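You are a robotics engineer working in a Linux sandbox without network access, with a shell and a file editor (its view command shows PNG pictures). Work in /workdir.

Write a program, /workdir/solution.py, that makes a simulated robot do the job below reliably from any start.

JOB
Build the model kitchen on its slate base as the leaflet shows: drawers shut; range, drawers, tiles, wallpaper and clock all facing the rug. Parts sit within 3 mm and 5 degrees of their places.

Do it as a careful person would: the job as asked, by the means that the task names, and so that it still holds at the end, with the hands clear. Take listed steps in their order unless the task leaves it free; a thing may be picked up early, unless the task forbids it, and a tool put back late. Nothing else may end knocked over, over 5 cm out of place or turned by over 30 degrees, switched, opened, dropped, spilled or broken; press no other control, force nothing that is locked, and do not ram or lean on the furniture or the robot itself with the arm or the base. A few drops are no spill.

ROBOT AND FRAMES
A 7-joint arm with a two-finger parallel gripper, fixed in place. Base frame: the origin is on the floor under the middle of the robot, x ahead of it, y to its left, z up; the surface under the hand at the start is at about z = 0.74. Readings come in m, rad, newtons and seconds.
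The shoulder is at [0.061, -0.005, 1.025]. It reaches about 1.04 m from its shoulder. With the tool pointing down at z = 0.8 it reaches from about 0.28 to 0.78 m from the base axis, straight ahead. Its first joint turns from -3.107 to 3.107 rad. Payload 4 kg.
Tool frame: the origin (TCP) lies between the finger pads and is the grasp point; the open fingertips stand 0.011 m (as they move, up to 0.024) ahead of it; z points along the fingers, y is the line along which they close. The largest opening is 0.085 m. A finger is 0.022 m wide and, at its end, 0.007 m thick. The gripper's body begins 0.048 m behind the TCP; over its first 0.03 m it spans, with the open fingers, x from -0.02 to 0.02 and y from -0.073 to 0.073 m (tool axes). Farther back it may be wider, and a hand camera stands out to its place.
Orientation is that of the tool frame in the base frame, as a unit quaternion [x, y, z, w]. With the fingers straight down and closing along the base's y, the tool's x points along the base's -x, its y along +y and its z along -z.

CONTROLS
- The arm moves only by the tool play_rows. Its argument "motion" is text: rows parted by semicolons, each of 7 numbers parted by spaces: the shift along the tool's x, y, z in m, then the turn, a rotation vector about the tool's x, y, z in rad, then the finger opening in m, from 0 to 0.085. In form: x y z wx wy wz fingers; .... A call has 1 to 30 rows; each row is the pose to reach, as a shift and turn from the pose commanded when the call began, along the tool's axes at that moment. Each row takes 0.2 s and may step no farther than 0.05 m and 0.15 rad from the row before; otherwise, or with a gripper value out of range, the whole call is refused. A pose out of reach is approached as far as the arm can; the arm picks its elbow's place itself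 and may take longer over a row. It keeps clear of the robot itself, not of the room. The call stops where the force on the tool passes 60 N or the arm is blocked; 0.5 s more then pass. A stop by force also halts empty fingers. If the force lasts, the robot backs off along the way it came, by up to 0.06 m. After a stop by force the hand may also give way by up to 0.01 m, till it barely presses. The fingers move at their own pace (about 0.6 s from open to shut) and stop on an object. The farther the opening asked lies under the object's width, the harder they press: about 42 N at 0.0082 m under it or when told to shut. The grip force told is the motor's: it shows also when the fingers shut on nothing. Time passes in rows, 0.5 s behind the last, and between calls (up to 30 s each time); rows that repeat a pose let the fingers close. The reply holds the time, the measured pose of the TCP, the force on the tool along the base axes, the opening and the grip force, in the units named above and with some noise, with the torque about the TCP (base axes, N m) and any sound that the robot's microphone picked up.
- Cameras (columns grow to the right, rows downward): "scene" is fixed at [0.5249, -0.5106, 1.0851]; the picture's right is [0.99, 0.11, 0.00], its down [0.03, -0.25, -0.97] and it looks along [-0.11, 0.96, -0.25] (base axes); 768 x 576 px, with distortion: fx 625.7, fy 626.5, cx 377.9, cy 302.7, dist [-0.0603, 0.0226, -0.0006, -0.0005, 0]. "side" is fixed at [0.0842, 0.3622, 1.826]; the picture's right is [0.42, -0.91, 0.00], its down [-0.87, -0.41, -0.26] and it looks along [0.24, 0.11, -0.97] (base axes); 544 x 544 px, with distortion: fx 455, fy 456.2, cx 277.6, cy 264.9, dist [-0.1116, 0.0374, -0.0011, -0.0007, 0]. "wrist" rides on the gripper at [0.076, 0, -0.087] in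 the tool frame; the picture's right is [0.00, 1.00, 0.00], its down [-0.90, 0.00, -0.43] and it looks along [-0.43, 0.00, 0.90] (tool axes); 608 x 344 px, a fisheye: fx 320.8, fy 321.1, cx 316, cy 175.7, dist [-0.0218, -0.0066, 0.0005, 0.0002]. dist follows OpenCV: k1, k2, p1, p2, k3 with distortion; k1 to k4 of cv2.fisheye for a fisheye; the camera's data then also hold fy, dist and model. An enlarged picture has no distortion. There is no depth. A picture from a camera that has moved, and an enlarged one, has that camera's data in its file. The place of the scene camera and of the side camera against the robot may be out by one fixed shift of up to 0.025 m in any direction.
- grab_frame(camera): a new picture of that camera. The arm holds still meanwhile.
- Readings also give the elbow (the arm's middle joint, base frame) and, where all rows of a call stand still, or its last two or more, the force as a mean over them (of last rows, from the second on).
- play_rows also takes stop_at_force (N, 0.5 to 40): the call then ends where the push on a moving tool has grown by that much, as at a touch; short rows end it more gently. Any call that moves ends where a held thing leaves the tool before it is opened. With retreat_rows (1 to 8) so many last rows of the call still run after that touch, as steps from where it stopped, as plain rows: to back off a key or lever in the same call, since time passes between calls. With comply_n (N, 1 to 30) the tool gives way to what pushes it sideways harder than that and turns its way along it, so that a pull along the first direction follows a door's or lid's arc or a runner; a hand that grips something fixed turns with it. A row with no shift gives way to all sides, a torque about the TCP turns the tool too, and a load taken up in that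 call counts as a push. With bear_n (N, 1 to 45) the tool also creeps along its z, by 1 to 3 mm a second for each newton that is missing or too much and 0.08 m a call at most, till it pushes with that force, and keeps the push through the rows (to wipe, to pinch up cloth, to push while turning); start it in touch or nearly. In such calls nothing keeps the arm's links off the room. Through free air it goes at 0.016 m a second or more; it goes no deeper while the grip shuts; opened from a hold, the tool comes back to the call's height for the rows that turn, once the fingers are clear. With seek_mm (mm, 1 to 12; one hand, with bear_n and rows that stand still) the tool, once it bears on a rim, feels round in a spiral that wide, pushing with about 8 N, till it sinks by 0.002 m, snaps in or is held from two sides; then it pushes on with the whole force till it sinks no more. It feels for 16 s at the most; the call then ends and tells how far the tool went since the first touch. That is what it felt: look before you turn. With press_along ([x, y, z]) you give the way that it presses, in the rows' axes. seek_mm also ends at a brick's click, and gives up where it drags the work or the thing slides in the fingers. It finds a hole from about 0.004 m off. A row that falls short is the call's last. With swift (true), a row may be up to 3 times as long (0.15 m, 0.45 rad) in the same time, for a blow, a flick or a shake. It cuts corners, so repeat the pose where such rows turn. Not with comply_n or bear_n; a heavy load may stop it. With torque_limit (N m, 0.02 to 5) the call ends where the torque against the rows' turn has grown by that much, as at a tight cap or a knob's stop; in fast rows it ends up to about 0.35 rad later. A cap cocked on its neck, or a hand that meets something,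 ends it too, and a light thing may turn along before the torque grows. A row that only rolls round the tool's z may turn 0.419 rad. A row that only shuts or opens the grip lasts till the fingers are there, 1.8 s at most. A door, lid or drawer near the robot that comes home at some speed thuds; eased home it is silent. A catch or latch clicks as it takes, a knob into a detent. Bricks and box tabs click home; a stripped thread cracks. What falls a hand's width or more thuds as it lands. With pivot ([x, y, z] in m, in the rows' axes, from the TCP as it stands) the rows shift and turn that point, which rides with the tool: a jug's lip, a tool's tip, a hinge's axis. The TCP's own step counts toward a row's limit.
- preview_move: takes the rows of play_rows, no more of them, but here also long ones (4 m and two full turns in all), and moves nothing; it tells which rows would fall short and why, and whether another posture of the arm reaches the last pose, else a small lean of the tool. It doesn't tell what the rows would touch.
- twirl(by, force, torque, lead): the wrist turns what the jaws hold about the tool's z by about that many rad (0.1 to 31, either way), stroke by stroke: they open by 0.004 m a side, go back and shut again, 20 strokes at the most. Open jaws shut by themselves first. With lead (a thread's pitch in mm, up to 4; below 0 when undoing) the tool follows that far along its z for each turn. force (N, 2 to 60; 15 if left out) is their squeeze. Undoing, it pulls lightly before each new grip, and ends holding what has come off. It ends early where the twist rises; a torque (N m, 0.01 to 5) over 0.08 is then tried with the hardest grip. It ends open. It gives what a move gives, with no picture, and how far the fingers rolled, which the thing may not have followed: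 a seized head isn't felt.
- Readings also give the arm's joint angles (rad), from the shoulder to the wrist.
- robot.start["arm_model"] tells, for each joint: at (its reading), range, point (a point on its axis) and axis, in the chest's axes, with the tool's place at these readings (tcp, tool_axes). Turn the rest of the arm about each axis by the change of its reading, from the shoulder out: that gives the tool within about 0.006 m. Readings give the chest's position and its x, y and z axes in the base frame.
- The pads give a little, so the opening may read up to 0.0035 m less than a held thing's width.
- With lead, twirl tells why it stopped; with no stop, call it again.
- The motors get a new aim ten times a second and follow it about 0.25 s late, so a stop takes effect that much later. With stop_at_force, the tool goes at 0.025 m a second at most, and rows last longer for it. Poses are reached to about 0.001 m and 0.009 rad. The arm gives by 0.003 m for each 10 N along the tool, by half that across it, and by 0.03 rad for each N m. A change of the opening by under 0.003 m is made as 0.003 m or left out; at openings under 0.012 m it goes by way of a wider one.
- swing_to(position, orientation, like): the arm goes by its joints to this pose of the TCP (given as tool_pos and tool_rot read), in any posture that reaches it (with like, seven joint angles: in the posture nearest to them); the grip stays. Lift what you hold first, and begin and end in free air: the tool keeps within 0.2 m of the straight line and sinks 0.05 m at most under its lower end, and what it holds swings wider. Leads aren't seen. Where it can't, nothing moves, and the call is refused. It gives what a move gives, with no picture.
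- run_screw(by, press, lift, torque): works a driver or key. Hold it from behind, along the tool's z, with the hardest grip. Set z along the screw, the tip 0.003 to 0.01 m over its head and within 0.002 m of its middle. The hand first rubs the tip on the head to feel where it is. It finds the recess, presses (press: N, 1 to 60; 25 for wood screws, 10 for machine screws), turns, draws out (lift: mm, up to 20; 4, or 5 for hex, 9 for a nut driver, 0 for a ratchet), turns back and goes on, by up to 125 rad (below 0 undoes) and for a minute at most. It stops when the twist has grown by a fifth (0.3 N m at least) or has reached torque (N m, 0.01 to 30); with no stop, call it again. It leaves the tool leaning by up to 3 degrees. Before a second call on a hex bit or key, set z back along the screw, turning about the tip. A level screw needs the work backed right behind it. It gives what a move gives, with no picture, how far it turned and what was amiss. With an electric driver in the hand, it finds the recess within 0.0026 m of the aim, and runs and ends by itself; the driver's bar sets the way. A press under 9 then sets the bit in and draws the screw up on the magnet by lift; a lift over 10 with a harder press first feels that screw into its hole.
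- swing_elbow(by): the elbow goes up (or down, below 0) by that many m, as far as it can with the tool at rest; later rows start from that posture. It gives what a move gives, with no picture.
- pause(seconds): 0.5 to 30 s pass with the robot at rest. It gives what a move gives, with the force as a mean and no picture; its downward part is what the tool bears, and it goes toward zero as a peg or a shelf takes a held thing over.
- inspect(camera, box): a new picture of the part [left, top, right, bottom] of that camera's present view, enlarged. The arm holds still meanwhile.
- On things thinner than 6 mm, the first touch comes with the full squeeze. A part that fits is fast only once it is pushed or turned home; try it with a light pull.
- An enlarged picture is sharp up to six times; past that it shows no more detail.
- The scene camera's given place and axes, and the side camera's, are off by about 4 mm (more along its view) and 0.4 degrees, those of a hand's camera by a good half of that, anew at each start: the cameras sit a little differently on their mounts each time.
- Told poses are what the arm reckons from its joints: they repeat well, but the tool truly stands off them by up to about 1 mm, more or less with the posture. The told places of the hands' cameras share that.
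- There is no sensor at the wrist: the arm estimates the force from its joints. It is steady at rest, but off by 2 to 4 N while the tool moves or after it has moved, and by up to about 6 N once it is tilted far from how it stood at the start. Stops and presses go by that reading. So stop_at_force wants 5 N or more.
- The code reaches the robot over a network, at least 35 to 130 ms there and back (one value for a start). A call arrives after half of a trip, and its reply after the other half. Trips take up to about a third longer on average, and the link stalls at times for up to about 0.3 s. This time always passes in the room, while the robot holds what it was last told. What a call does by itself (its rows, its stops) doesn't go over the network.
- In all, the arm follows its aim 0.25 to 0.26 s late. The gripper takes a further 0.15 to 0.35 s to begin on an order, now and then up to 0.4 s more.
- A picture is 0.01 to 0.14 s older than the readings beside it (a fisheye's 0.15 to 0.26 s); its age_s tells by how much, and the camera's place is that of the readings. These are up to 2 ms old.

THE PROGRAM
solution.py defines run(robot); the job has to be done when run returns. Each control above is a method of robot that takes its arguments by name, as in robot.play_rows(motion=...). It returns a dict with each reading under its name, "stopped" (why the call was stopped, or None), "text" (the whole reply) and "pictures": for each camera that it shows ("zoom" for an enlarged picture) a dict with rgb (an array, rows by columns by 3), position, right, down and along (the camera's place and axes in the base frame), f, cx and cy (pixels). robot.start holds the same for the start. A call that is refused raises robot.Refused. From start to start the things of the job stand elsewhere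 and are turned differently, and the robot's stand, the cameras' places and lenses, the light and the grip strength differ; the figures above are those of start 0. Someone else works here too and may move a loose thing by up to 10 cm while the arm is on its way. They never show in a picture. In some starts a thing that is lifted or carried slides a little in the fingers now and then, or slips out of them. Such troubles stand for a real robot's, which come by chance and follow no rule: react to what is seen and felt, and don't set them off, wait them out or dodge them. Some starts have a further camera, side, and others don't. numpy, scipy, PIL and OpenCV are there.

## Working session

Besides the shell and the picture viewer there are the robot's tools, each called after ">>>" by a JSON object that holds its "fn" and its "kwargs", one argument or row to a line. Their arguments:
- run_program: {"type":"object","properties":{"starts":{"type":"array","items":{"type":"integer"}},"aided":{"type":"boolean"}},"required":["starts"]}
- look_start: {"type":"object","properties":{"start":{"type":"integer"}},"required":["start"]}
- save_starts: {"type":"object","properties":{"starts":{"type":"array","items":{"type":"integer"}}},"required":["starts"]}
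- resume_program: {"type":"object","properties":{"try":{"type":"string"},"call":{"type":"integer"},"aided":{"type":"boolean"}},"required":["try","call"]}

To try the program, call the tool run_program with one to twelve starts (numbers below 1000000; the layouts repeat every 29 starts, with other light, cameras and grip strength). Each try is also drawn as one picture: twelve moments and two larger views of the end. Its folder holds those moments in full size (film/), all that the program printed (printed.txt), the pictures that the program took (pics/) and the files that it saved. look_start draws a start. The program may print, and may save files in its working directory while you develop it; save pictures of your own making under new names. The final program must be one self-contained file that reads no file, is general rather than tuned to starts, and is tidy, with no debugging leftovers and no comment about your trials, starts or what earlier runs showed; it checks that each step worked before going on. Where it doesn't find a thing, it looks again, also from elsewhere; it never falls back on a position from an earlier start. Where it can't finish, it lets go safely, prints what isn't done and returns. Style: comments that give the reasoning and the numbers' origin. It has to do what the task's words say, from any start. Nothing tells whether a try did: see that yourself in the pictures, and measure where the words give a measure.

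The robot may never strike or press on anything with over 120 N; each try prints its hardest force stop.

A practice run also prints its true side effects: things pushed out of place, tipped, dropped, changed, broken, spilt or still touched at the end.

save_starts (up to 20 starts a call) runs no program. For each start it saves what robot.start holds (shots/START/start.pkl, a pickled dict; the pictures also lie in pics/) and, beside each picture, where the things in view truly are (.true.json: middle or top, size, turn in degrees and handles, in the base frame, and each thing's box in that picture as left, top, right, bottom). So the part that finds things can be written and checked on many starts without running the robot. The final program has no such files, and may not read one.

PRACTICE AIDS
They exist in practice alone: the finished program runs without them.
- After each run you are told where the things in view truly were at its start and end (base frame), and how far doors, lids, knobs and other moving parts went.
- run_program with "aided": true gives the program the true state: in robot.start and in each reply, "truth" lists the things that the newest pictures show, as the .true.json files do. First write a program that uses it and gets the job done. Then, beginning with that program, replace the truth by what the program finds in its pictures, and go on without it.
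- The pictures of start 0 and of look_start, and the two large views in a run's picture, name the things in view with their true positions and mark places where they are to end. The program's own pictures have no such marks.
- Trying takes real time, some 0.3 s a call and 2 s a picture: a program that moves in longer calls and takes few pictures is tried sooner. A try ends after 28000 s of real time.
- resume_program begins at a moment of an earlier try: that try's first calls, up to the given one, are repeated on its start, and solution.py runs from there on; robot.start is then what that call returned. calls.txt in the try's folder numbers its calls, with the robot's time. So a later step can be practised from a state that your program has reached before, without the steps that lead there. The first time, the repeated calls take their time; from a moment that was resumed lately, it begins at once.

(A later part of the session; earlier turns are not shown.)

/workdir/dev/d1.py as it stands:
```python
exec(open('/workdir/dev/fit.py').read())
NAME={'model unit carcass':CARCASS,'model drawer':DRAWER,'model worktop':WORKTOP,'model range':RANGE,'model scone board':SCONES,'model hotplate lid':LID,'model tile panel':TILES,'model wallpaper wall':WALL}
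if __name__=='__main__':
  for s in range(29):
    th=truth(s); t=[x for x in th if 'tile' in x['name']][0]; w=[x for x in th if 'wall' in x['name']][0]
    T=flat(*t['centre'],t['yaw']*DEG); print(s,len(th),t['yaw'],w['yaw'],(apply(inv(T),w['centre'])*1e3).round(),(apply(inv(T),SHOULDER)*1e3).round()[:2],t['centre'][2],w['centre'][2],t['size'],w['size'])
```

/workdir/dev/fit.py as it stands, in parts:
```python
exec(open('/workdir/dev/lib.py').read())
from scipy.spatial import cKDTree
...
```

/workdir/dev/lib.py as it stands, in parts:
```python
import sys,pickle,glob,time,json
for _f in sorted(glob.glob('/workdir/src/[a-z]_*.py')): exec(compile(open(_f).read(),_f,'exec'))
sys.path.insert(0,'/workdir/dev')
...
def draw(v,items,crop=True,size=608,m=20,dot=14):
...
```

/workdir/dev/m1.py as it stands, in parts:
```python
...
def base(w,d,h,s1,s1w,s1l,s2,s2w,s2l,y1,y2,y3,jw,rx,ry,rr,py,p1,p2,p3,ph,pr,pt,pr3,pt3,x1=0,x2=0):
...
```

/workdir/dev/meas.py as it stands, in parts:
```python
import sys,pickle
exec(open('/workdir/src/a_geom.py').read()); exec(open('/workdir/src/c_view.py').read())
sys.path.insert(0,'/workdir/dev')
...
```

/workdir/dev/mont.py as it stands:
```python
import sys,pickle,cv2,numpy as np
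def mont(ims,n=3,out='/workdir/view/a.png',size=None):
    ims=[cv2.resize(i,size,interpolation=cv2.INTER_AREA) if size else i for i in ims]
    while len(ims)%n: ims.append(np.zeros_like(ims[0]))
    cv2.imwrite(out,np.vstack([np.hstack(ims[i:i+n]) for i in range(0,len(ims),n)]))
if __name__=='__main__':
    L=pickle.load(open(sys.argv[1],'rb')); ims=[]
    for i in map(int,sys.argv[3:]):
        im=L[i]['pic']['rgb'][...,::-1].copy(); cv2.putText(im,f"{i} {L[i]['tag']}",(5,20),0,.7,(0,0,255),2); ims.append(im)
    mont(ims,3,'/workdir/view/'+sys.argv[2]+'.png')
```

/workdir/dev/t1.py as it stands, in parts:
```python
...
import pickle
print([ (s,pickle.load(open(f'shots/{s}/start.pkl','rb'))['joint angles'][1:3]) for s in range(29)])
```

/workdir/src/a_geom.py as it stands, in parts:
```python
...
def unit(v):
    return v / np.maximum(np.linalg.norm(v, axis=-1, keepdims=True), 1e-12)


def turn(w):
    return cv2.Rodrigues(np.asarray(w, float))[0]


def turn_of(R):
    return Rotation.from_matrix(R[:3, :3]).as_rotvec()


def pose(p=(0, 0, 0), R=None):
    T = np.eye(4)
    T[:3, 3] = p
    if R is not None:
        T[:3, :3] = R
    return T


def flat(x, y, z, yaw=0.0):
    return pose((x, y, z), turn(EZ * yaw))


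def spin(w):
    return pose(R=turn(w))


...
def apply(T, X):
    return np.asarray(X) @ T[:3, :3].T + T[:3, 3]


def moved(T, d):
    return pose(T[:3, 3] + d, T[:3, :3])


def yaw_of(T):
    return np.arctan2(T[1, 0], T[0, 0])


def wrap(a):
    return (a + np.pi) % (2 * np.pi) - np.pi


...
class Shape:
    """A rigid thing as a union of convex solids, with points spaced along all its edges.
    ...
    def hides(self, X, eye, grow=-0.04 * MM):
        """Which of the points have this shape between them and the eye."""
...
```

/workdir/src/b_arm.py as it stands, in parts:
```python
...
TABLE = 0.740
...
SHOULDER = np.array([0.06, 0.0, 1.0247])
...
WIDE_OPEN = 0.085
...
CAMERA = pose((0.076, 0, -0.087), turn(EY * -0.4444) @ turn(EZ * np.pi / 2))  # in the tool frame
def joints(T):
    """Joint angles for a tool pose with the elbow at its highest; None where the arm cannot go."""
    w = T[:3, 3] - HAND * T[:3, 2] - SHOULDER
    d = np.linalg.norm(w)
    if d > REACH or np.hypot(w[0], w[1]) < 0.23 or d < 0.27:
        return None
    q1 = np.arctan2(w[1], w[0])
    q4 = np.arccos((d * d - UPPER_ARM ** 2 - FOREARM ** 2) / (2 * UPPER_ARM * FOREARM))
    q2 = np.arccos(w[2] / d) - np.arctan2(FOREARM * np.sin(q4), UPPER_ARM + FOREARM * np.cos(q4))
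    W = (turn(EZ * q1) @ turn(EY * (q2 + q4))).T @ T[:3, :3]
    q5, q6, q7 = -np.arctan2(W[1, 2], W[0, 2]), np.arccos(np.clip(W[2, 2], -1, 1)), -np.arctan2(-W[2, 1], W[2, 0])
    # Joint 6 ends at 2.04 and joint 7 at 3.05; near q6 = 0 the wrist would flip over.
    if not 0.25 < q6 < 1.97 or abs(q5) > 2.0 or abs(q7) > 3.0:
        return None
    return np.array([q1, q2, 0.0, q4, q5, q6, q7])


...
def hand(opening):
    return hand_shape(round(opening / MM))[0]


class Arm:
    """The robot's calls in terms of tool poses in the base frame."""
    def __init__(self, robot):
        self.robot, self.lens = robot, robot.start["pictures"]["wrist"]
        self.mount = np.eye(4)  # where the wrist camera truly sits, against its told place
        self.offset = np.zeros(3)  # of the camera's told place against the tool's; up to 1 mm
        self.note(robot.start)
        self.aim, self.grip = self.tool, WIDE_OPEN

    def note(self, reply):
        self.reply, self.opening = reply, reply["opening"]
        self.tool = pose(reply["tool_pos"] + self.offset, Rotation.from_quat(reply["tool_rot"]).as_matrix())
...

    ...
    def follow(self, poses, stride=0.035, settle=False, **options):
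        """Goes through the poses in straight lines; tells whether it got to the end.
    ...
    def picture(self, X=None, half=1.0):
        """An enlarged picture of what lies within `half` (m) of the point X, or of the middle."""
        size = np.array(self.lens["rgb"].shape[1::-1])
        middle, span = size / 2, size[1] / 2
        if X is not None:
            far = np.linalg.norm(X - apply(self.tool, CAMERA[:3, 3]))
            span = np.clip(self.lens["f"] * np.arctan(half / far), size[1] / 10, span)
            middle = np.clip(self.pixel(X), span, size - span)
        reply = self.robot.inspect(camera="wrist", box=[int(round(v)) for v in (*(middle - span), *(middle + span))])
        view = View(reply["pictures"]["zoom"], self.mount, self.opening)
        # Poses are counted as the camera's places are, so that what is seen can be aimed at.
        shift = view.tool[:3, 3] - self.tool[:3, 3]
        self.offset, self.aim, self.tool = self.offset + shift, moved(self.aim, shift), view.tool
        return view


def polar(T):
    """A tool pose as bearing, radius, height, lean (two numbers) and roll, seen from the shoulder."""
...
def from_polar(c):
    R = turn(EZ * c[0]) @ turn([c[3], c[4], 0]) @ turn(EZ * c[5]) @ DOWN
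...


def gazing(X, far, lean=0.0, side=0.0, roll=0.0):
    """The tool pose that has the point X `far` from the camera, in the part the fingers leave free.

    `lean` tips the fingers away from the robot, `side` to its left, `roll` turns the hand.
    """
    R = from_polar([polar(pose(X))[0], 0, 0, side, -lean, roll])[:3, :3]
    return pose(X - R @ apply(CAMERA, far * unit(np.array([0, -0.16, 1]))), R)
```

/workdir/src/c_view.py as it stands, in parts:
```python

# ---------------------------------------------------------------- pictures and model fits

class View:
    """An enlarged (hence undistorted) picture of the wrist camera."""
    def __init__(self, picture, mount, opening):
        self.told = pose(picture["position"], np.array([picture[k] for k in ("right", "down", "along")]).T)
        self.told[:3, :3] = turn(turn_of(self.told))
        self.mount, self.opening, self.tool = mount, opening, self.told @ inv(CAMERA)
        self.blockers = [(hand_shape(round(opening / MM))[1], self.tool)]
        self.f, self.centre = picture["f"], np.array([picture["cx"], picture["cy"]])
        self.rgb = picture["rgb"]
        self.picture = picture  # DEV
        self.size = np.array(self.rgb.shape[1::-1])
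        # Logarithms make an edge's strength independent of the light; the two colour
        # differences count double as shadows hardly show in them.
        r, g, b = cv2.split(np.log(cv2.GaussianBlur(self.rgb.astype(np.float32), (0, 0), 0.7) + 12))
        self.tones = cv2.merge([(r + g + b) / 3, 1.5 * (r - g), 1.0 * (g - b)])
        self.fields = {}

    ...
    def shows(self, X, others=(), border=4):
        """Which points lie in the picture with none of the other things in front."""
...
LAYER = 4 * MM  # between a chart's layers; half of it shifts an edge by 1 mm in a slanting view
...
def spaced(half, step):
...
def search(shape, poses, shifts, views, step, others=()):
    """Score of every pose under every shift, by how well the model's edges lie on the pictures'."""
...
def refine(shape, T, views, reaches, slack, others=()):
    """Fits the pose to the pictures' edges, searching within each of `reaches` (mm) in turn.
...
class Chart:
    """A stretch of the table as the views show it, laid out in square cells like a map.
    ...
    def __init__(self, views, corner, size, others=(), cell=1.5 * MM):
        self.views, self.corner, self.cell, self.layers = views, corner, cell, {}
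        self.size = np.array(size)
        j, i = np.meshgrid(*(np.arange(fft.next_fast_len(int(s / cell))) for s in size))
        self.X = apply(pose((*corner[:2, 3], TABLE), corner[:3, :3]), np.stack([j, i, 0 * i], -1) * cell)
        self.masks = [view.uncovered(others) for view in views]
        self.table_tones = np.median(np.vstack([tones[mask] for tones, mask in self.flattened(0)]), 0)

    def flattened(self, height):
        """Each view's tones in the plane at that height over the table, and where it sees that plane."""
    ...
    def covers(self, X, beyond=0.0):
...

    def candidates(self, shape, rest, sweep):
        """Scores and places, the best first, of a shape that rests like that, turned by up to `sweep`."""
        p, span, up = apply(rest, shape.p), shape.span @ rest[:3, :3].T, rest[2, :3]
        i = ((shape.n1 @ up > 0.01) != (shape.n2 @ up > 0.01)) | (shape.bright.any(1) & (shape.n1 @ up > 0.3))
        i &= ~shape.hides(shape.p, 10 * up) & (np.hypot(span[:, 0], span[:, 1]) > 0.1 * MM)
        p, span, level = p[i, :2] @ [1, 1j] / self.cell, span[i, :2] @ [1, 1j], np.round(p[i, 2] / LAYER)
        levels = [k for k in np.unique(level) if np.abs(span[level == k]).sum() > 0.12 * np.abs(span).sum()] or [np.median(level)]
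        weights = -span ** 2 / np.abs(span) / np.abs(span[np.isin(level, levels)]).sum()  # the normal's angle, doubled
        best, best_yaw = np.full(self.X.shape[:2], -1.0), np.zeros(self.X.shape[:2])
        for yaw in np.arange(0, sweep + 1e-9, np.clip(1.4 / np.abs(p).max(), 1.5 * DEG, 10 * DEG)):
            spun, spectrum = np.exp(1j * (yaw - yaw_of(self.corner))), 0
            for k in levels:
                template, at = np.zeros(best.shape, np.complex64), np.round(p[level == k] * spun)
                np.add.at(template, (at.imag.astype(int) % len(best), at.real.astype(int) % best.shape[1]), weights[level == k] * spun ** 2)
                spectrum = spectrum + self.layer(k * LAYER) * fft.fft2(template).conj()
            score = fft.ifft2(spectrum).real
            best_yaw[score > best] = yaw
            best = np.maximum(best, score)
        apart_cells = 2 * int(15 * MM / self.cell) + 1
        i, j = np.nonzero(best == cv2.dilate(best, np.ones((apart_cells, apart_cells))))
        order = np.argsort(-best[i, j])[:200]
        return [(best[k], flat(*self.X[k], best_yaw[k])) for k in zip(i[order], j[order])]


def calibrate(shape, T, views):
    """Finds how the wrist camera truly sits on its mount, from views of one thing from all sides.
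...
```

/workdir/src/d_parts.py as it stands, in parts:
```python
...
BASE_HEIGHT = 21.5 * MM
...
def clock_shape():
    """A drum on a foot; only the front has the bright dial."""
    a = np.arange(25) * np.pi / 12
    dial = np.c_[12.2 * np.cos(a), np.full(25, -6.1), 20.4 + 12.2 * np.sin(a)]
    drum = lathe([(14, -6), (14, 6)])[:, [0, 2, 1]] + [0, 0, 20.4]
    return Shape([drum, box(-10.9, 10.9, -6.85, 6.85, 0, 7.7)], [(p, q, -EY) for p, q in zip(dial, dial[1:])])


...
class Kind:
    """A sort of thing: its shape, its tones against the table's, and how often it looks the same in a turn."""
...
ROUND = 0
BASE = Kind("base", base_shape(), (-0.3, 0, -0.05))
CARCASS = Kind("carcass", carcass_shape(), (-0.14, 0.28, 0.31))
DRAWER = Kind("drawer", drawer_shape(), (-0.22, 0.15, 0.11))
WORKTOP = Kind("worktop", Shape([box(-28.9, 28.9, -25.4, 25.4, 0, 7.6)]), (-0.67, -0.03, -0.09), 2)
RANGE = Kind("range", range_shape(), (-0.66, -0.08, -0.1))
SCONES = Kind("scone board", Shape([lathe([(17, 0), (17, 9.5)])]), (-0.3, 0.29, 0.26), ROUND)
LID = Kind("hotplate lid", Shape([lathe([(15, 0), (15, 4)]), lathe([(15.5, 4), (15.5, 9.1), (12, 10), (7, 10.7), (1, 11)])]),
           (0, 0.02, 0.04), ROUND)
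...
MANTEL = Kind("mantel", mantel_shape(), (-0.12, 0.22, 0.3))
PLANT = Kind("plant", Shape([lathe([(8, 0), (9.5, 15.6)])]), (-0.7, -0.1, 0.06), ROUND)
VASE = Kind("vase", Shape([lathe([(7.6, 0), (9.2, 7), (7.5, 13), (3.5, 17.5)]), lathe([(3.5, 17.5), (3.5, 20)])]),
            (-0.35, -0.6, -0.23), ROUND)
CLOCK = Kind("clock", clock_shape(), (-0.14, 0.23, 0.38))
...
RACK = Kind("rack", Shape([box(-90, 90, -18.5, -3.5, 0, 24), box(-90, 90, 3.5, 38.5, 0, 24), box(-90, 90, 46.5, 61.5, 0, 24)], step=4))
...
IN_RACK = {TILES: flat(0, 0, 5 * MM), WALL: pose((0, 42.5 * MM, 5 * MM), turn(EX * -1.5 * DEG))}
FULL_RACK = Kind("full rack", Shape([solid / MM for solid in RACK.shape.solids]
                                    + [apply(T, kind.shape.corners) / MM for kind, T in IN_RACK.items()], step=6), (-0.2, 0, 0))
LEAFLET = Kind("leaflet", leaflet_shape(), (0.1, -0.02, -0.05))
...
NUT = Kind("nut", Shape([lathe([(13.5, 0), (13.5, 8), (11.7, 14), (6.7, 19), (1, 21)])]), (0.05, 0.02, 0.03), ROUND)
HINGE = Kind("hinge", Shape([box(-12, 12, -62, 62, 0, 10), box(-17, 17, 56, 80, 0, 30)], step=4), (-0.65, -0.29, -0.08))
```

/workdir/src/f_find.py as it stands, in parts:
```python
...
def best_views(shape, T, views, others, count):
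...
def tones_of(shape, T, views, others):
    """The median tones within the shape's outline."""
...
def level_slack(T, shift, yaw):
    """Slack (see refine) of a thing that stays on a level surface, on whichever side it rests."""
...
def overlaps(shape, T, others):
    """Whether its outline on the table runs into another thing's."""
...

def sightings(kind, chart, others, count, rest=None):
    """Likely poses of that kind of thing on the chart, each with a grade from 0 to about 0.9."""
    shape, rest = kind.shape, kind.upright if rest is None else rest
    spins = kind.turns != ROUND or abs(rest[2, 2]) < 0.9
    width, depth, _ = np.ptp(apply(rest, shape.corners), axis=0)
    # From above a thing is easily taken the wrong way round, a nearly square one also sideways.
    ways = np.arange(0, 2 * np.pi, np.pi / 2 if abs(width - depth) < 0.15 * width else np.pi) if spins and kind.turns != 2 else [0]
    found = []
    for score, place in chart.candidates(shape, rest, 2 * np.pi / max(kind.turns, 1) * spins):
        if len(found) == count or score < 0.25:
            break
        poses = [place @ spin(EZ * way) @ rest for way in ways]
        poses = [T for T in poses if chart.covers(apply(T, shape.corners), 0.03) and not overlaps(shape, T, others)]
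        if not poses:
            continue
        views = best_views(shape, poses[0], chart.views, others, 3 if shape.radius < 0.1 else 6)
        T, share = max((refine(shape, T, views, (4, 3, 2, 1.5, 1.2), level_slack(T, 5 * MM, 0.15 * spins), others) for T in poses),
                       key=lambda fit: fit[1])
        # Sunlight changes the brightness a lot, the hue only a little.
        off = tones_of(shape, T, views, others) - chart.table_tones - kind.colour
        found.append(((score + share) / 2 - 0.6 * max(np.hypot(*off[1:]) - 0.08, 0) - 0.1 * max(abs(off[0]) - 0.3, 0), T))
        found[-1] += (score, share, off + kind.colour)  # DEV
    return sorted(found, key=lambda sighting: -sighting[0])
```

View /workdir/view/a.png

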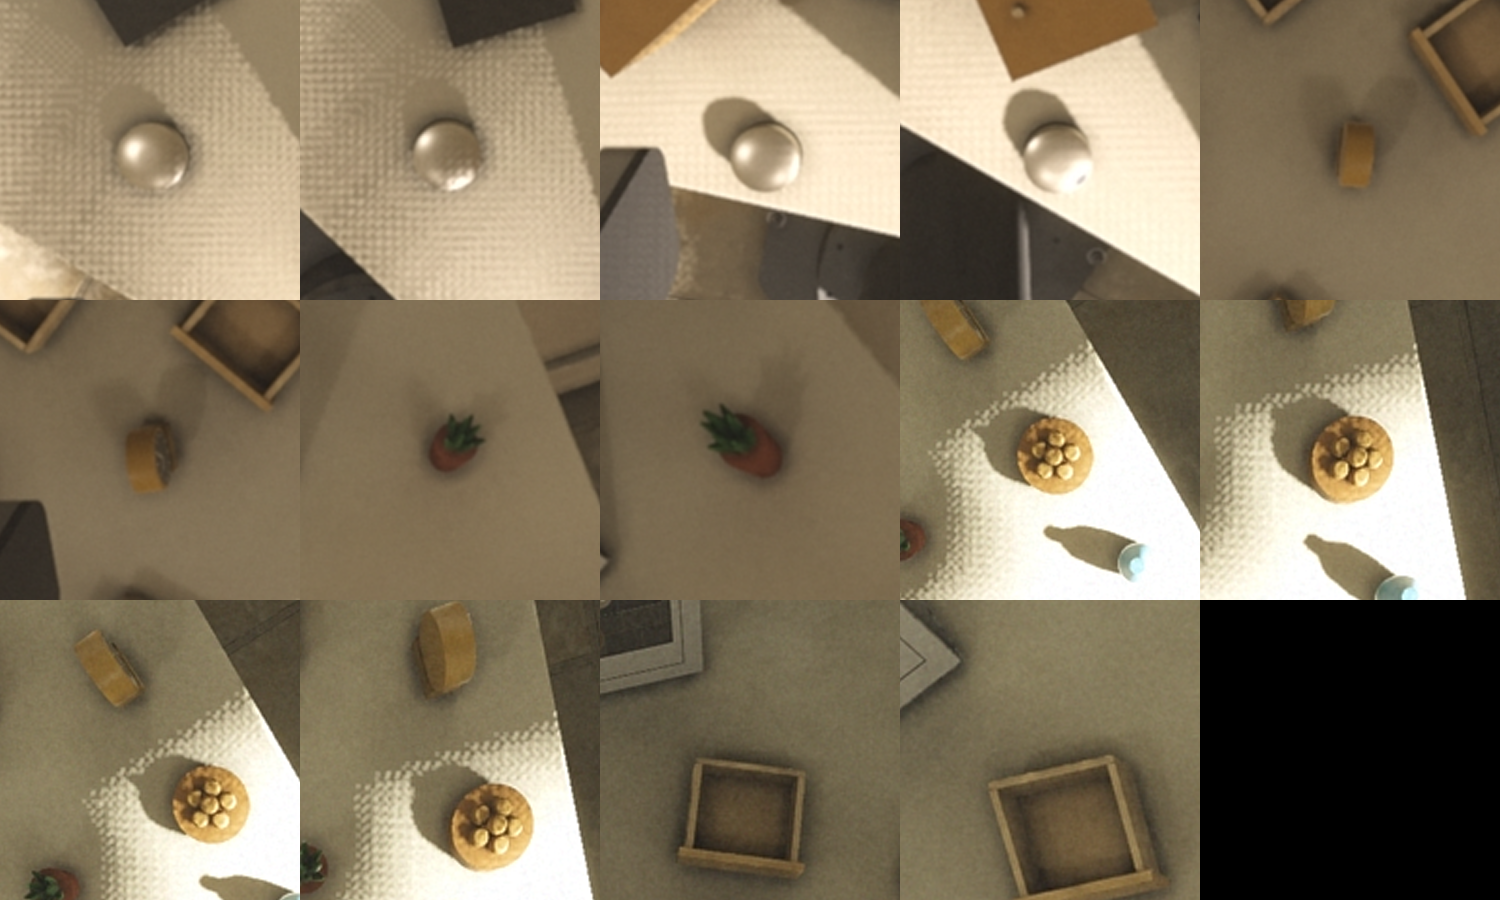

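```bash
cd /workdir; python3 - <<'E'
s=open('src/d_parts.py').read()
s=s.replace('only the front has the bright dial','only the front has the dark dial').replace('20.4 + 12.2 * np.sin(a)','20.4 - 12.2 * np.sin(a)')
s+='''
# Large things first: what is found is ruled out as a place for the smaller ones.
STOCK = {RANGE: 1, CARCASS: 2, MANTEL: 1, DRAWER: 6, WORKTOP: 2, HINGE: 2, SCONES: 1, VASE: 1, PLANT: 1, CLOCK: 1, LID: 2, NUT: 4}
'''
open('src/d_parts.py','w').write(s)
s=open('src/c_view.py').read()
s=s.replace('''        self.table_tones = np.median(np.vstack([tones[mask] for tones, mask in self.flattened(0)]), 0)
''','''        self.tones, count = np.zeros(self.X.shape, np.float32), np.zeros((*i.shape, 1))
        for tones, mask in self.flattened(2 * LAYER):
            self.tones += tones * mask[..., None]
            count += mask[..., None]
        self.tones /= np.maximum(count, 1)
        self.seen = count[..., 0] > 0
''')
s=s.replace('''def candidates(self, shape, rest, sweep):
        """Scores and places, the best first, of a shape that rests like that, turned by up to `sweep`."""''','''def candidates(self, shape, rest, sweep, handicap):
        """Scores and places of a shape that rests like that, turned by up to `sweep`; the best first."""''')
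s=s.replace('''        i, j = np.nonzero(best == cv2.dilate(best, np.ones((apart_cells, apart_cells))))
        order = np.argsort(-best[i, j])[:200]
''','''        rank = best - handicap
        i, j = np.nonzero((rank == cv2.dilate(rank, np.ones((apart_cells, apart_cells)))) & (best > 0.25))
        order = np.argsort(-rank[i, j])[:200]
''')
open('src/c_view.py','w').write(s)
s=open('src/b_arm.py').read()
s=s.replace('''    # Joint 6 ends at 2.04 and joint 7 at 3.05; near q6 = 0 the wrist would flip over.
    if not 0.25 < q6 < 1.97 or abs(q5) > 2.0 or abs(q7) > 3.0:''','''    # Joint 6 ends at 2.04 and joint 7 at 3.05; near q6 = 0 the wrist would flip over, near q2 = 0 the shoulder.
    if q2 < 0.05 or not 0.25 < q6 < 1.97 or abs(q5) > 2.0 or abs(q7) > 2.95:''')
s=s[:s.index('def gazing(')].rstrip()+'\n'
open('src/b_arm.py','w').write(s)
E
cat > src/e_world.py <<'E'


# ---------------------------------------------------------------- what stands where, and ways through it

class Trouble(Exception):
    """A step did not go as planned."""


class Thing:
    def __init__(self, kind, T):
        self.kind, self.shape, self.T = kind, kind.shape, T
        self.built = False

    @property
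    def centre(self):
        return apply(self.T, self.shape.middle)

    @property
    def body(self):
        return self.shape, self.T


SIGHT = CAMERA[:3, :3] @ unit(np.array([0, -0.16, 1]))  # the middle of what the fingers leave free
GAZES = np.array([(0, 0, 0, side, -lean, roll) for lean in np.arange(-0.45, 1.1, 0.1) for side in np.arange(-3, 4) * 0.2
                  for roll in np.arange(-6, 7) * 0.47])
GAZE_AXES = np.array([from_polar(gaze)[:3, :3] for gaze in GAZES])
CRUISE_MARGIN = 12 * MM
SWEEP = np.array([0.5, 1, 1, 0.2, 0.2, 0.13])  # how far a unit of each polar number moves the hand's corners


def lowest(bodies):
    return min(apply(T, shape.corners)[:, 2].min() for shape, T in bodies)


class World:
    def __init__(self):
        self.things = []
        self.fences = {}  # planes (inward normal, a point) beyond which the room is unknown
        self.random = np.random.default_rng(0)

    def add(self, kind, T):
        self.things.append(Thing(kind, T))
        return self.things[-1]

    def all(self, kind):
        return [thing for thing in self.things if thing.kind is kind]

    def bodies(self, *but):
        return [thing.body for thing in self.things if thing not in but]

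    def clearance(self, bodies, limit, but=()):
        """The least gap between these bodies and the other things, or `limit` if all are wider."""
        others = self.bodies(*but)
        centres = np.array([apply(T, shape.middle) for shape, T in others]).reshape(-1, 3)
        radii = np.array([shape.radius for shape, _ in others])
        for shape, T in bodies:
            corners = apply(T, shape.corners)
            limit = min(limit, *(((corners - point) @ normal).min() for normal, point in self.fences.values()), np.inf)
            away = np.linalg.norm(centres - centres.clip(corners.min(0), corners.max(0)), axis=1) - radii
            for k in np.flatnonzero(away < max(limit, 0)):
                limit = gap(shape, T, *others[k], limit)
        return limit

    def route(self, start, goal, load, floor, but=()):
        """Legs of tool poses that take the load (shapes with their poses in the tool frame) to the goal.

        Legs are straight in polar numbers, so they curve round the robot. Trees of legs grow from
        both ends, first upwards, until a free leg joins them.
        """
        def at(T):
            return [(shape, T @ G) for shape, G in load]

        def unwound(T):
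            c, q = polar(T), joints(T)
            return c if q is None else np.r_[c[:5], q[6] + wrap(c[5] - q[6])]

        ends = np.array([unwound(start), unwound(goal)])
        tight = np.array([self.clearance(at(T), CRUISE_MARGIN, but) for T in (start, goal)]) - MM
        low = np.array([lowest(at(T)) for T in (start, goal)]) - 2 * MM

        def leg(a, b):
            count = int(np.linalg.norm((b - a) * SWEEP) / 0.012) + 1
            return a + (b - a) * (np.arange(1, count + 1) / count)[:, None]

        def free(a, b):
            for c in self.random.permutation(leg(a, b)):
                # Where an end is tight or low, the way may be so too, but only close to that end.
                T, gone = from_polar(c), np.linalg.norm((c - ends) * SWEEP, axis=1)
                margin = min(CRUISE_MARGIN, *(tight + 0.1 * gone))
                if joints(T) is None and gone[0] > 0.03 or lowest(at(T)) < min(floor, *(low + 0.3 * gone)):
                    return False
                if self.clearance(at(T), margin, but) < margin:
                    return False
            return True

        trees = [[ends[0]]], [[ends[1]]]
        way = list(ends) if free(*ends) else None
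        for k in range(600 * (way is None)):
            mine, theirs = trees[k % 2], trees[1 - k % 2]
            path = mine[0] if k < 12 else mine[self.random.integers(len(mine))]
            step = np.array([0, 0, 0.04 * (1 + k // 2), 0, 0, 0])
            if k >= 12:
                easy = np.r_[path[-1][0], 0.5, 1.05, 0, 0, path[-1][5]]
                step = self.random.random(6) * (easy - path[-1]) + self.random.normal(0, 0.08 * self.random.random(), 6) / SWEEP
            path = path + [path[-1] + step]
            if free(*path[-2:]):
                mine.append(path)
                near = sorted(theirs, key=lambda other: np.linalg.norm((other[-1] - path[-1]) * SWEEP))[:6]
                other = next((other for other in near if free(path[-1], other[-1])), None)
                if other is not None:
                    way = (path + other[::-1])[::1 - 2 * (k % 2)]
                    break
        if way is None:
            raise Trouble("no free way")
        legs = []
        while len(way) > 1:
            k = next(k for k in range(len(way) - 1, 0, -1) if k == 1 or free(way[0], way[k]))
            legs.append([from_polar(c) for c in leg(way[0], way[k])[::-2][::-1]])
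            way = way[k:]
        return legs

    def viewpoint(self, points, far, towards, start, floor, but=()):
        """A free tool pose that shows the points from about `far` away, in about the direction `towards`."""
        X = points.mean(0)
        axes = turn(EZ * polar(pose(X))[0]) @ GAZE_AXES
        cost = np.arccos(np.clip(axes @ SIGHT @ -unit(towards), -1, 1))
        cost += 0.08 * np.abs(GAZES[:, 5] - polar(start)[5]) + 0.15 * np.hypot(GAZES[:, 3], GAZES[:, 4])
        stretches = 1.12 ** np.arange(8)
        cost = cost[:, None] + np.log(stretches)
        best, least = None, np.inf
        for k, j in zip(*np.unravel_index(np.argsort(cost, axis=None), cost.shape)):
            if cost[k, j] > min(least, 2.5):
                break
            eye = X - axes[k] @ SIGHT * far * stretches[j]
            T = pose(eye - axes[k] @ CAMERA[:3, 3], axes[k])
            bodies = [(hand(WIDE_OPEN), T)]
            if T[2, 3] < floor or joints(T) is None or lowest(bodies) < floor:
                continue
            if self.clearance(bodies, 2 * CRUISE_MARGIN) > 1.5 * CRUISE_MARGIN:
                hidden = np.zeros(len(points), bool)
                for shape, U in self.bodies(*but):
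                    hidden |= shape.hides(apply(inv(U), points), apply(inv(U), eye))
                if cost[k, j] + 2 * hidden.mean() < least:
                    best, least = T, cost[k, j] + 2 * hidden.mean()
        if best is None:
            raise Trouble("no place to look from")
        return best
E
python3 - <<'E'
s=open('/workdir/src/f_find.py').read()
s=s[:s.index('def sightings(')]+'''def miscoloured(kind, tones):
    """How far tones, counted from the table's, are from this kind's.

    Light changes the brightness a lot and the hue little, but full sun washes the hue out.
    """
    hue, bright = kind.colour[1:], tones[..., 0] - kind.colour[0]
    depth = np.clip(tones[..., 1:] @ hue / (hue @ hue + 1e-6), np.clip(0.8 - bright, 0.2, 0.8), 1.3)
    off = np.linalg.norm(tones[..., 1:] - depth[..., None] * hue, axis=-1)
    return 0.6 * np.maximum(off - 0.06 - 0.1 * np.maximum(bright, 0), 0) + 0.08 * np.clip(np.abs(bright) - 0.3, 0, 1)


def sightings(kind, chart, table_tones, others, count, rest=None):
    """Likely poses of that kind of thing on the chart, each with a grade from 0 to about 0.9."""
    shape, rest = kind.shape, kind.upright if rest is None else rest
    spins = kind.turns != ROUND or abs(rest[2, 2]) < 0.9
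    width, depth, _ = np.ptp(apply(rest, shape.corners), axis=0)
    # From above a thing is easily taken the wrong way round, a nearly square one also sideways.
    ways = np.arange(0, 2 * np.pi, np.pi / 2 if abs(width - depth) < 0.15 * width else np.pi) if spins and kind.turns != 2 else [0]
    blur = min(width, depth, 0.04) / 4 / chart.cell
    handicap = miscoloured(kind, cv2.GaussianBlur((chart.tones - table_tones) * chart.seen[..., None], (0, 0), blur))
    found = []
    for score, place in chart.candidates(shape, rest, 2 * np.pi / max(kind.turns, 1) * spins, handicap):
        poses = [place @ spin(EZ * way) @ rest for way in ways]
        poses = [T for T in poses if chart.covers(apply(T, shape.corners), 0.03) and not overlaps(shape, T, others)]
        views = best_views(shape, poses[0], chart.views, others, 3 if shape.radius < 0.1 else 6) if poses else []
        if not views:
            continue
        if shape.radius > 0.15:  # its long edges say little about where it stands along them
            shifts = [np.outer(spaced(0.09, 0.003), T[:3, 0]) for T in poses]
            poses = [moved(T, s[search(shape, [T], s, views, 0.003, others).argmax()]) for T, s in zip(poses, shifts)]
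        T, share = max((refine(shape, T, views, (4, 3, 2, 1.5, 1.2), level_slack(T, 5 * MM, 0.15 * spins), others) for T in poses),
                       key=lambda fit: fit[1])
        found.append(((score + share) / 2 - miscoloured(kind, tones_of(shape, T, views, others) - table_tones), T))
        if len(found) == count:
            break
    return sorted(found, key=lambda sighting: -sighting[0])
'''
open('/workdir/src/f_find.py','w').write(s)
E
cat > src/g_scout.py <<'E'


# ---------------------------------------------------------------- moving about and taking stock

TALLEST = 1.015  # the leaflet's top is at 1.004
OVER_PARTS = TABLE + 0.09  # no loose part is higher than 77 mm
SURE, LIKELY, POSSIBLE = 0.66, 0.5, 0.33  # grades: parts get 0.55 to 0.9, bare table and shadows under 0.45


def around(X, half, count=3):
    """A level square of points."""
    steps = np.linspace(-half, half, count)
    return X + np.array([(x, y, 0) for x in steps for y in steps])


class Scout:
    """Moves the hand through the free room, and finds out with its camera what stands where."""

    def __init__(self, robot):
        self.robot, self.arm, self.world = robot, Arm(robot), World()
        self.floor = TALLEST  # the hand stays above this between tasks
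        self.held, self.hold = None, None  # the thing in the fingers and its pose in the tool frame
        self.base, self.table_tones = None, None

    def load(self, opening=None):
        return [(hand(opening or self.arm.opening), np.eye(4))] + ([(self.held.shape, self.hold)] if self.held else [])

    def move(self, poses, **options):
        if not self.arm.follow(poses, **options):
            raise Trouble(f"the arm stopped ({self.arm.reply['stopped'] or 'short of its aim'})")

    def go(self, goal, floor=None):
        for leg in self.world.route(self.arm.aim, goal, self.load(), floor or self.floor, [self.held]):
            self.move(leg)
            # The arm lets its elbow drift sideways, which would cost reach.
            if abs(self.arm.reply["joint angles"][2]) > 0.5:
                self.arm.note(self.robot.swing_elbow(by=0.2))

    def look(self, points, far, towards=EZ, half=1.0, but=()):
        self.go(self.world.viewpoint(points, far, towards, self.arm.aim, self.floor, but))
        return self.arm.picture(points.mean(0), half)

    def looks(self, wishes):
        """Takes those of the looks that the arm can get to."""
        views = []
        for wish in wishes:
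            try:
                views.append(self.look(*wish))
            except Trouble as trouble:
                log("look skipped:", trouble)  # DEV
                continue
        return views

    def unfold(self, bearing):
        """Lifts the hand and brings the arm into the posture that joints() plans with."""
        self.arm.follow([moved(self.arm.aim, EZ * max(1.1 - self.arm.aim[2, 3], 0))])
        T = from_polar([bearing, 0.48, 1.1, 0, -0.3, 0])
        self.arm.note(self.robot.swing_to(position=T[:3, 3].tolist(), like=joints(T).tolist(),
                                          orientation=Rotation.from_matrix(T[:3, :3]).as_quat().tolist()))
        self.arm.aim = T

    def find_base(self):
        """Looks for the base where the fixed camera is aimed, then ever farther to both sides."""
        scene = self.robot.start["pictures"]["scene"]
        bearing = polar(pose(scene["position"] + scene["along"] * (TABLE - scene["position"][2]) / scene["along"][2]))[0]
        self.world.things.append(Thing(Kind("scene camera", Shape([box(-80, 80, -80, 80, -350, 80)], step=20)), pose(scene["position"])))
        self.unfold(bearing)
        for offset in (0, 1.1, -1.1):
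            middle = np.clip(bearing + offset, -2.4, 2.4)
            spots = [from_polar([middle + aside, 0.53, TABLE, 0, 0, 0]) for aside in (-0.45, 0, 0.45)]
            views = self.looks((around(T[:3, 3], 0.1), 0.4, EZ + 0.3 * T[:3, 0]) for T in spots)
            chart = Chart(views, flat(*SHOULDER, middle) @ flat(0.15, -0.6, 0), (0.7, 1.2), cell=2.5 * MM)
            for _, place in chart.candidates(BASE.shape, BASE.upright, 2 * np.pi, 0)[:2]:
                # The camera's mount is not known yet, so one view is fitted on its own, in all six ways.
                poses = [place @ spin(EZ * way) @ BASE.upright for way in (0, np.pi)]
                view = best_views(BASE.shape, poses[0], views, (), 1)
                T, share = max((refine(BASE.shape, T, view, (6, 5, 4, 3, 2, 1.5, 1.5), (0.01,) * 3 + (0.02, 0.02, 0.05)) for T in poses),
                               key=lambda fit: fit[1])
                if share > 0.5:
                    return flat(*T[:2, 3], TABLE + BASE_HEIGHT, yaw_of(T)), views
        raise Trouble("the base was not found")

    def get_bearings(self):
        """Finds the base and, by looking at it from all sides, the camera's true place on the hand."""
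        B, views = self.find_base()
        bearing = polar(B)[0]
        for far, lean, side, roll in ((0.35, 0.27, 0, 0), (0.35, 0, 0, 1.3), (0.35, 0, 0, 2.6), (0.35, 0, 0, -1.3),
                                      (0.35, 0, 0, -2.6), (0.38, 0, 0.4, 0), (0.38, 0, -0.4, 0)):
            R = from_polar([bearing, 0, 0, side, -lean, roll])[:3, :3]
            T = pose(B[:3, 3] - R @ (CAMERA[:3, 3] + far * SIGHT), R)
            T = moved(T, EZ * max(self.floor + 0.015 - T[2, 3], 0))
            if joints(T) is not None:
                self.go(T)
                views.append(self.arm.picture(B[:3, 3], 0.16))
        self.arm.mount[:], B, agreed = calibrate(BASE.shape, B, views)
        log("calibrated", agreed, self.arm.mount[:3, 3] / MM, turn_of(self.arm.mount) / DEG, B[:3, 3] / MM, yaw_of(B) / DEG)  # DEV
        if agreed < 4:
            raise Trouble("the views of the base do not agree")
        self.base = self.world.add(BASE, B)
        return views

    def fence(self, name, inward, offset):
        self.world.fences[name] = self.base.T[:3, :3] @ inward, apply(self.base.T, -np.multiply(inward, offset))

    def take_stock(self):
        """Finds the tall things from high up, looks behind them, and then finds the loose parts."""
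        views = self.get_bearings()
        B = pose((*self.base.T[:2, 3], TABLE), self.base.T[:3, :3])
        # The kit lies within half a metre of the base; the room beyond that is never looked at.
        self.fence("left", EX, 0.59)
        self.fence("right", -EX, 0.59)
        self.fence("back", -EY, 0.3)
        area = B @ flat(-0.6, -0.21, 0), (1.14, 0.62)
        row = (-0.45, -0.27, -0.09, 0.09, 0.27, 0.43)
        spots = [(x, -0.04, 0) for x in row] + [(x, 0.2, 0) for x in row[::-1]] + [(x, 0.22, 0.1) for x in (-0.3, -0.05, 0.25)]
        views += self.looks((around(apply(B, spot), 0.08), 0.36, EZ - 8 * spot[2] * B[:3, 1]) for spot in spots)
        chart = Chart(views, *area, self.world.bodies(), 2 * MM)
        self.table_tones = np.median(chart.tones[chart.seen], 0)
        for kind in (FULL_RACK, LEAFLET):
            found = sightings(kind, chart, self.table_tones, self.world.bodies(), 4)
            log(kind.name, [(round(g, 2), apply(inv(B), T[:3, 3])[:2] / MM) for g, T in found])  # DEV
            if not found or found[0][0] < 0.4:
                raise Trouble(f"the {kind.name} was not found")
            if kind is FULL_RACK:
                for part, T in {RACK: np.eye(4), **IN_RACK}.items():
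                    self.world.add(part, found[0][1] @ T)
            else:  # its foot stands on the table, so the room's wall is no nearer than that
                self.fence("back", -EY, apply(inv(B) @ self.world.add(kind, found[0][1]).T, kind.shape.corners)[:, 1].max())
        self.floor = OVER_PARTS
        views += self.look_behind(views, apply(B, [(x, y, 0.01) for x in np.arange(-0.48, 0.43, 0.02) for y in np.arange(-0.16, 0.39, 0.02)]))
        self.find(STOCK, Chart(views, *area, self.world.bodies()))
        self.views = views  # DEV

    def look_behind(self, views, points):
        """Further views of those points that fewer than two views show."""
        bodies, more = self.world.bodies(), []
        points = np.array([X for X in points if not overlaps(VASE.shape, pose(X), bodies)])
        shown = sum(view.shows(points, bodies, 20) & (np.linalg.norm(points - view.eye, axis=1) < 0.55) for view in views)
        for _ in range(6):
            missed = points[shown < 2]
            near = np.linalg.norm(missed[:, None] - missed, axis=2) < 0.09
            if not len(missed) or near.sum(1).max() < 6:
                break
            patch = missed[near[near.sum(1).argmax()]]
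            aside = unit(self.world.random.normal(size=3))
            for view in self.looks([(patch, 0.28, EZ + 0.3 * aside)]):
                more.append(view)
                shown = shown + view.shows(points, bodies, 20)
            shown = shown + 0.5 * (np.linalg.norm(points - patch.mean(0), axis=1) < 0.09)  # gives up on what stays hidden
        return more

    def missing(self, kind):
        return STOCK[kind] - len(self.world.all(kind))

    def find(self, kinds, chart):
        """Adds what is missing of these kinds to the world, after a closer look where there is doubt."""
        for kind in kinds:
            if self.missing(kind) <= 0:
                continue
            for grade, T in sightings(kind, chart, self.table_tones, self.world.bodies(), self.missing(kind) + 4):
                if self.missing(kind) <= 0 or grade < POSSIBLE or overlaps(kind.shape, T, self.world.bodies()):
                    continue
                seen, first = kind, grade  # DEV
                seen = kind
                if kind in (NUT, HINGE):
                    if grade < 0.45:
                        continue
                elif grade < SURE or kind is LID:
                    grade, seen, T = self.examine(kind, T)
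                log(f"{kind.name} {first:.2f} -> {seen.name} {grade:.2f}", apply(inv(self.base.T), T[:3, 3])[:2] / MM)  # DEV
                if grade > LIKELY or seen in (NUT, HINGE) and grade > 0.4:
                    self.world.add(seen, T)

    def examine(self, kind, T):
        """Looks at a doubtful find from close by; returns the grade, kind and pose that suit it best."""
        X, radius, bodies = apply(T, kind.shape.middle), kind.shape.radius, self.world.bodies()
        across = np.cross(EZ, unit(X - SHOULDER))
        views = self.looks((around(X, radius / 2), 0.2 + radius, EZ + side * across, radius + 0.04) for side in (-0.3, 0.3))
        chart = Chart(views, pose(X - radius - 0.025), (2 * radius + 0.05,) * 2, bodies, MM)
        rivals = [rival for rival in STOCK if self.missing(rival) > 0 and 0.6 < rival.shape.radius / radius < 1.6]
        found = [(grade, rival, U) for rival in rivals for grade, U in sightings(rival, chart, self.table_tones, bodies, 2)]
        log("  rivals", [(r.name, round(g, 2)) for g, r, _ in sorted(found, key=lambda find: -find[0])[:3]])  # DEV
        return max(found, key=lambda find: find[0], default=(0, kind, T))
E
python3 - <<'E'
s=open('/workdir/src/b_arm.py').read()
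s=s.replace('''        # Poses are counted as''','''        SAVED.append(dict(tag=self.tag, pic=view.picture, opening=self.opening))  # DEV
        # Poses are counted as''').replace('''        self.note(robot.start)
''','''        self.tag = ""  # DEV
        self.note(robot.start)
''')
open('/workdir/src/b_arm.py','w').write(s)
s=open('/workdir/dev/lib.py').read()
s=s.replace("import sys,pickle,glob,time,json\n","import sys,pickle,glob,time,json,os,traceback\nSAVED=[]\nlog=print\n")
open('/workdir/dev/lib.py','w').write(s)
E
cat > dev/head.py <<'E'
exec(open('/workdir/dev/lib.py').read())
START=int(os.getcwd().split('start')[-1]); LOG=open('log.txt','w'); ROBOT=[]
def log(*a):
    print(f"[{ROBOT[0].arm.reply['time_s']:.0f}]" if ROBOT else '',*a,file=LOG,flush=True)
def dump(b):
    pickle.dump(dict(pics=SAVED,M=b.arm.mount,B=b.base and b.base.T,things=[(t.kind.name,t.T,t.built) for t in b.world.things],fences=b.world.fences,tones=b.table_tones),open('log.pkl','wb'))
E
cat > solution.py <<'E'
exec(open('/workdir/dev/head.py').read())
def run(robot):
    b=Scout(robot); ROBOT.append(b)
    try:
        b.take_stock()
        log('missing',[k.name for k in STOCK if b.missing(k)>0])
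    except Exception: log(traceback.format_exc())
    dump(b)
E
```

```text
(no output)
```

>>> {"fn": "run_program", "kwargs": {
  "starts": [5]
}}

```text
start 5: the program ran to its end; ended at 258 s after 155 calls; force stops 0; side effects: none; picture: runs/016_start5/film.png
truly, at the start (base frame, m): model range middle [0.433, 0.762, 0.778], turned -32.0 degrees; model hotplate lid middle [0.075, 0.517, 0.746], turned 118.0 degrees; model hotplate lid middle [0.173, 0.36, 0.746], turned 86.0 degrees; model scone board middle [0.63, 0.273, 0.749], turned -39.0 degrees; model unit carcass middle [0.283, 0.289, 0.776], turned -71.0 degrees; model worktop middle [0.098, 0.6, 0.744], turned -163.0 degrees; model drawer middle [0.557, 0.235, 0.749], turned -174.0 degrees; model drawer middle [0.657, 0.191, 0.749], turned 146.0 degrees; model drawer middle [0.357, 0.211, 0.749], turned 43.0 degrees; model unit carcass middle [0.192, 0.455, 0.776], turned -171.0 degrees; model worktop middle [0.247, 0.568, 0.744], turned 106.0 degrees; model drawer middle [0.476, 0.132, 0.749], turned -27.0 degrees; model drawer middle [0.642, 0.088, 0.749], turned -126.0 degrees; model drawer middle [0.717, 0.143, 0.749], turned -47.0 degrees; model tile panel middle [0.329, 0.622, 0.81], turned -47.0 degrees; model wallpaper wall middle [0.362, 0.653, 0.843], turned -47.0 degrees
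truly, at the end (base frame, m): model range middle [0.433, 0.762, 0.778], turned -32.0 degrees; model hotplate lid middle [0.075, 0.517, 0.746], turned 118.0 degrees; model hotplate lid middle [0.173, 0.36, 0.746], turned 86.0 degrees; model scone board middle [0.63, 0.273, 0.749], turned -39.0 degrees; model unit carcass middle [0.283, 0.289, 0.776], turned -71.0 degrees; model worktop middle [0.098, 0.6, 0.744], turned -163.0 degrees; model drawer middle [0.557, 0.235, 0.749], turned -174.0 degrees; model drawer middle [0.657, 0.191, 0.749], turned 146.0 degrees; model drawer middle [0.357, 0.211, 0.749], turned 43.0 degrees; model unit carcass middle [0.192, 0.455, 0.776], turned -171.0 degrees; model worktop middle [0.247, 0.568, 0.744], turned 106.0 degrees; model drawer middle [0.476, 0.132, 0.749], turned -27.0 degrees; model drawer middle [0.642, 0.088, 0.749], turned -126.0 degrees; model drawer middle [0.717, 0.143, 0.749], turned -47.0 degrees; model tile panel middle [0.329, 0.622, 0.81], turned -47.0 degrees; model wallpaper wall middle [0.362, 0.653, 0.843], turned -47.0 degrees
```

```bash
cd /workdir; cat runs/016_start5/log.txt
```

```text
[59] calibrated 9 [-4.92  0.2   0.54] [-0.02  0.45 -0.14] [396.39 369.2  761.17] -44.83334024589879
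[98] full rack [(np.float64(0.51), array([-227.86,  132.25])), (np.float64(0.36), array([-226.28,  175.52])), (np.float64(0.33), array([-15.3 ,  98.39])), (np.float64(0.29), array([  0.09, 150.66]))]
[98] leaflet [(np.float64(0.44), array([100.91, 201.17])), (np.float64(0.37), array([-311.48,  406.91])), (np.float64(0.37), array([-311.49,  406.9 ])), (np.float64(0.35), array([  0.16, 202.01]))]
[135]   rivals [('range', np.float64(0.58)), ('range', np.float64(0.32)), ('hinge', np.float64(0.26))]
[135] range 0.58 -> range 0.58 [-249.5   305.14]
[135] carcass 0.68 -> carcass 0.68 [ -24.06 -135.8 ]
[143] look skipped: the arm stopped (short of its aim)
[145]   rivals [('carcass', np.float64(0.84)), ('worktop', np.float64(0.34)), ('hinge', np.float64(0.33))]
[145] carcass 0.62 -> carcass 0.84 [-207.61  -84.2 ]
[155]   rivals [('mantel', np.float64(0.74)), ('hinge', np.float64(0.41)), ('mantel', np.float64(0.27))]
[155] mantel 0.63 -> mantel 0.74 [  6.19 123.16]
[155] drawer 0.68 -> drawer 0.68 [ 224.44 -110.62]
[155] drawer 0.66 -> drawer 0.66 [387.07  65.86]
[164]   rivals [('drawer', np.float64(0.73)), ('scone board', np.float64(0.45)), ('worktop', np.float64(0.44))]
[164] drawer 0.66 -> drawer 0.73 [308.61  58.32]
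[170]   rivals [('drawer', np.float64(0.72)), ('clock', np.float64(0.45)), ('scone board', np.float64(0.43))]
[170] drawer 0.65 -> drawer 0.72 [  82.24 -140.87]
[178]   rivals [('drawer', np.float64(0.65)), ('scone board', np.float64(0.45)), ('worktop', np.float64(0.45))]
[178] drawer 0.63 -> drawer 0.65 [372.05 -25.4 ]
[182]   rivals [('drawer', np.float64(0.86)), ('worktop', np.float64(0.44)), ('scone board', np.float64(0.44))]
[182] drawer 0.63 -> drawer 0.86 [206.46  18.61]
[193]   rivals [('worktop', np.float64(0.76)), ('clock', np.float64(0.33)), ('clock', np.float64(0.18))]
[193] worktop 0.63 -> worktop 0.76 [-375.53  -48.51]
[202]   rivals [('worktop', np.float64(0.78)), ('scone board', np.float64(0.13)), ('scone board', np.float64(0.13))]
[202] worktop 0.56 -> worktop 0.78 [-248.67   34.52]
[202] scone board 0.75 -> scone board 0.75 [233.59  98.03]
[214]   rivals [('vase', np.float64(0.66)), ('plant', np.float64(0.42)), ('nut', np.float64(0.18))]
[214] vase 0.57 -> vase 0.66 [197.97 144.17]
[218]   rivals [('plant', np.float64(0.51)), ('nut', np.float64(0.25)), ('hotplate lid', np.float64(0.24))]
[218] plant 0.58 -> plant 0.51 [381.19 190.53]
[224]   rivals [('clock', np.float64(0.6)), ('hotplate lid', np.float64(0.32)), ('nut', np.float64(0.23))]
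[224] clock 0.50 -> clock 0.60 [299.08 -39.1 ]
[238]   rivals [('nut', np.float64(0.56)), ('hotplate lid', np.float64(0.52)), ('hotplate lid', np.float64(0.43))]
[238] hotplate lid 0.52 -> nut 0.56 [-540.81  -11.54]
[243]   rivals [('nut', np.float64(0.52)), ('hotplate lid', np.float64(0.5)), ('nut', np.float64(0.46))]
[243] hotplate lid 0.51 -> nut 0.52 [-475.65   -9.18]
[248]   rivals [('nut', np.float64(0.58)), ('hotplate lid', np.float64(0.49)), ('nut', np.float64(0.37))]
[248] hotplate lid 0.44 -> nut 0.58 [-477.89  -72.09]
[254]   rivals [('hotplate lid', np.float64(0.73)), ('nut', np.float64(0.57))]
[254] hotplate lid 0.44 -> hotplate lid 0.73 [-332.91 -122.96]
[258]   rivals [('nut', np.float64(0.54)), ('hotplate lid', np.float64(0.45))]
[258] hotplate lid 0.44 -> nut 0.54 [-541.38  -70.64]
[258] missing ['hinge', 'hotplate lid']
```

```bash
cd /workdir; sed -n 72,84p runs/016_start5/calls.txt | cut -c1-250; cat > dev/d4.py <<'E'
exec(open('/workdir/dev/d1.py').read().split("if __name__")[0])
def reload(d):
    L=pickle.load(open(d+'/log.pkl','rb')); V=[]
    for l in L['pics']: v=View(l['pic'],L['M'],l['opening']); v.tag=l['tag']; v.l=l; V.append(v)
    K={k.name:k for k in globals().values() if isinstance(k,Kind)}
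    return L,V,L['B'],[(K[n],T) for n,T,_ in L['things'] if n in K]
if __name__=='__main__':
    L,V,B,TH=reload(sys.argv[1]); ims=[]; bodies=[(k.shape,T) for k,T in TH]
    for k,T in TH:
        if k in(LEAFLET,):
            for v in best_views(k.shape,T,V[:27],[b for b in bodies if b[1] is not T],3): ims.append(draw(v,[(k.shape,T)],size=450))
    T=[T for k,T in TH if k is RACK][0]
    for v in best_views(FULL_RACK.shape,T,V[:27],[],3): ims.append(draw(v,[(FULL_RACK.shape,T)],size=450))
    for kk in (NUT,LID,PLANT,VASE,CLOCK,RANGE):
        T=[T for k,T in TH if k is kk][-1]
        ims.append(draw(best_views(kk.shape,T,V,[],1)[0],[(kk.shape,T)],size=450,m=50))
    mont(ims,4)
E
python3 dev/d4.py runs/016_start5 2>&1 | tail
```

```text
72 119.5 s play_rows
73 122.0 s play_rows
74 122.1 s inspect
75 125.5 s play_rows
76 129.2 s play_rows
77 132.4 s play_rows
78 133.4 s play_rows
79 133.4 s inspect
80 134.6 s play_rows
81 134.7 s inspect
82 138.3 s play_rows
83 142.1 s play_rows
84 143.2 s pause
```

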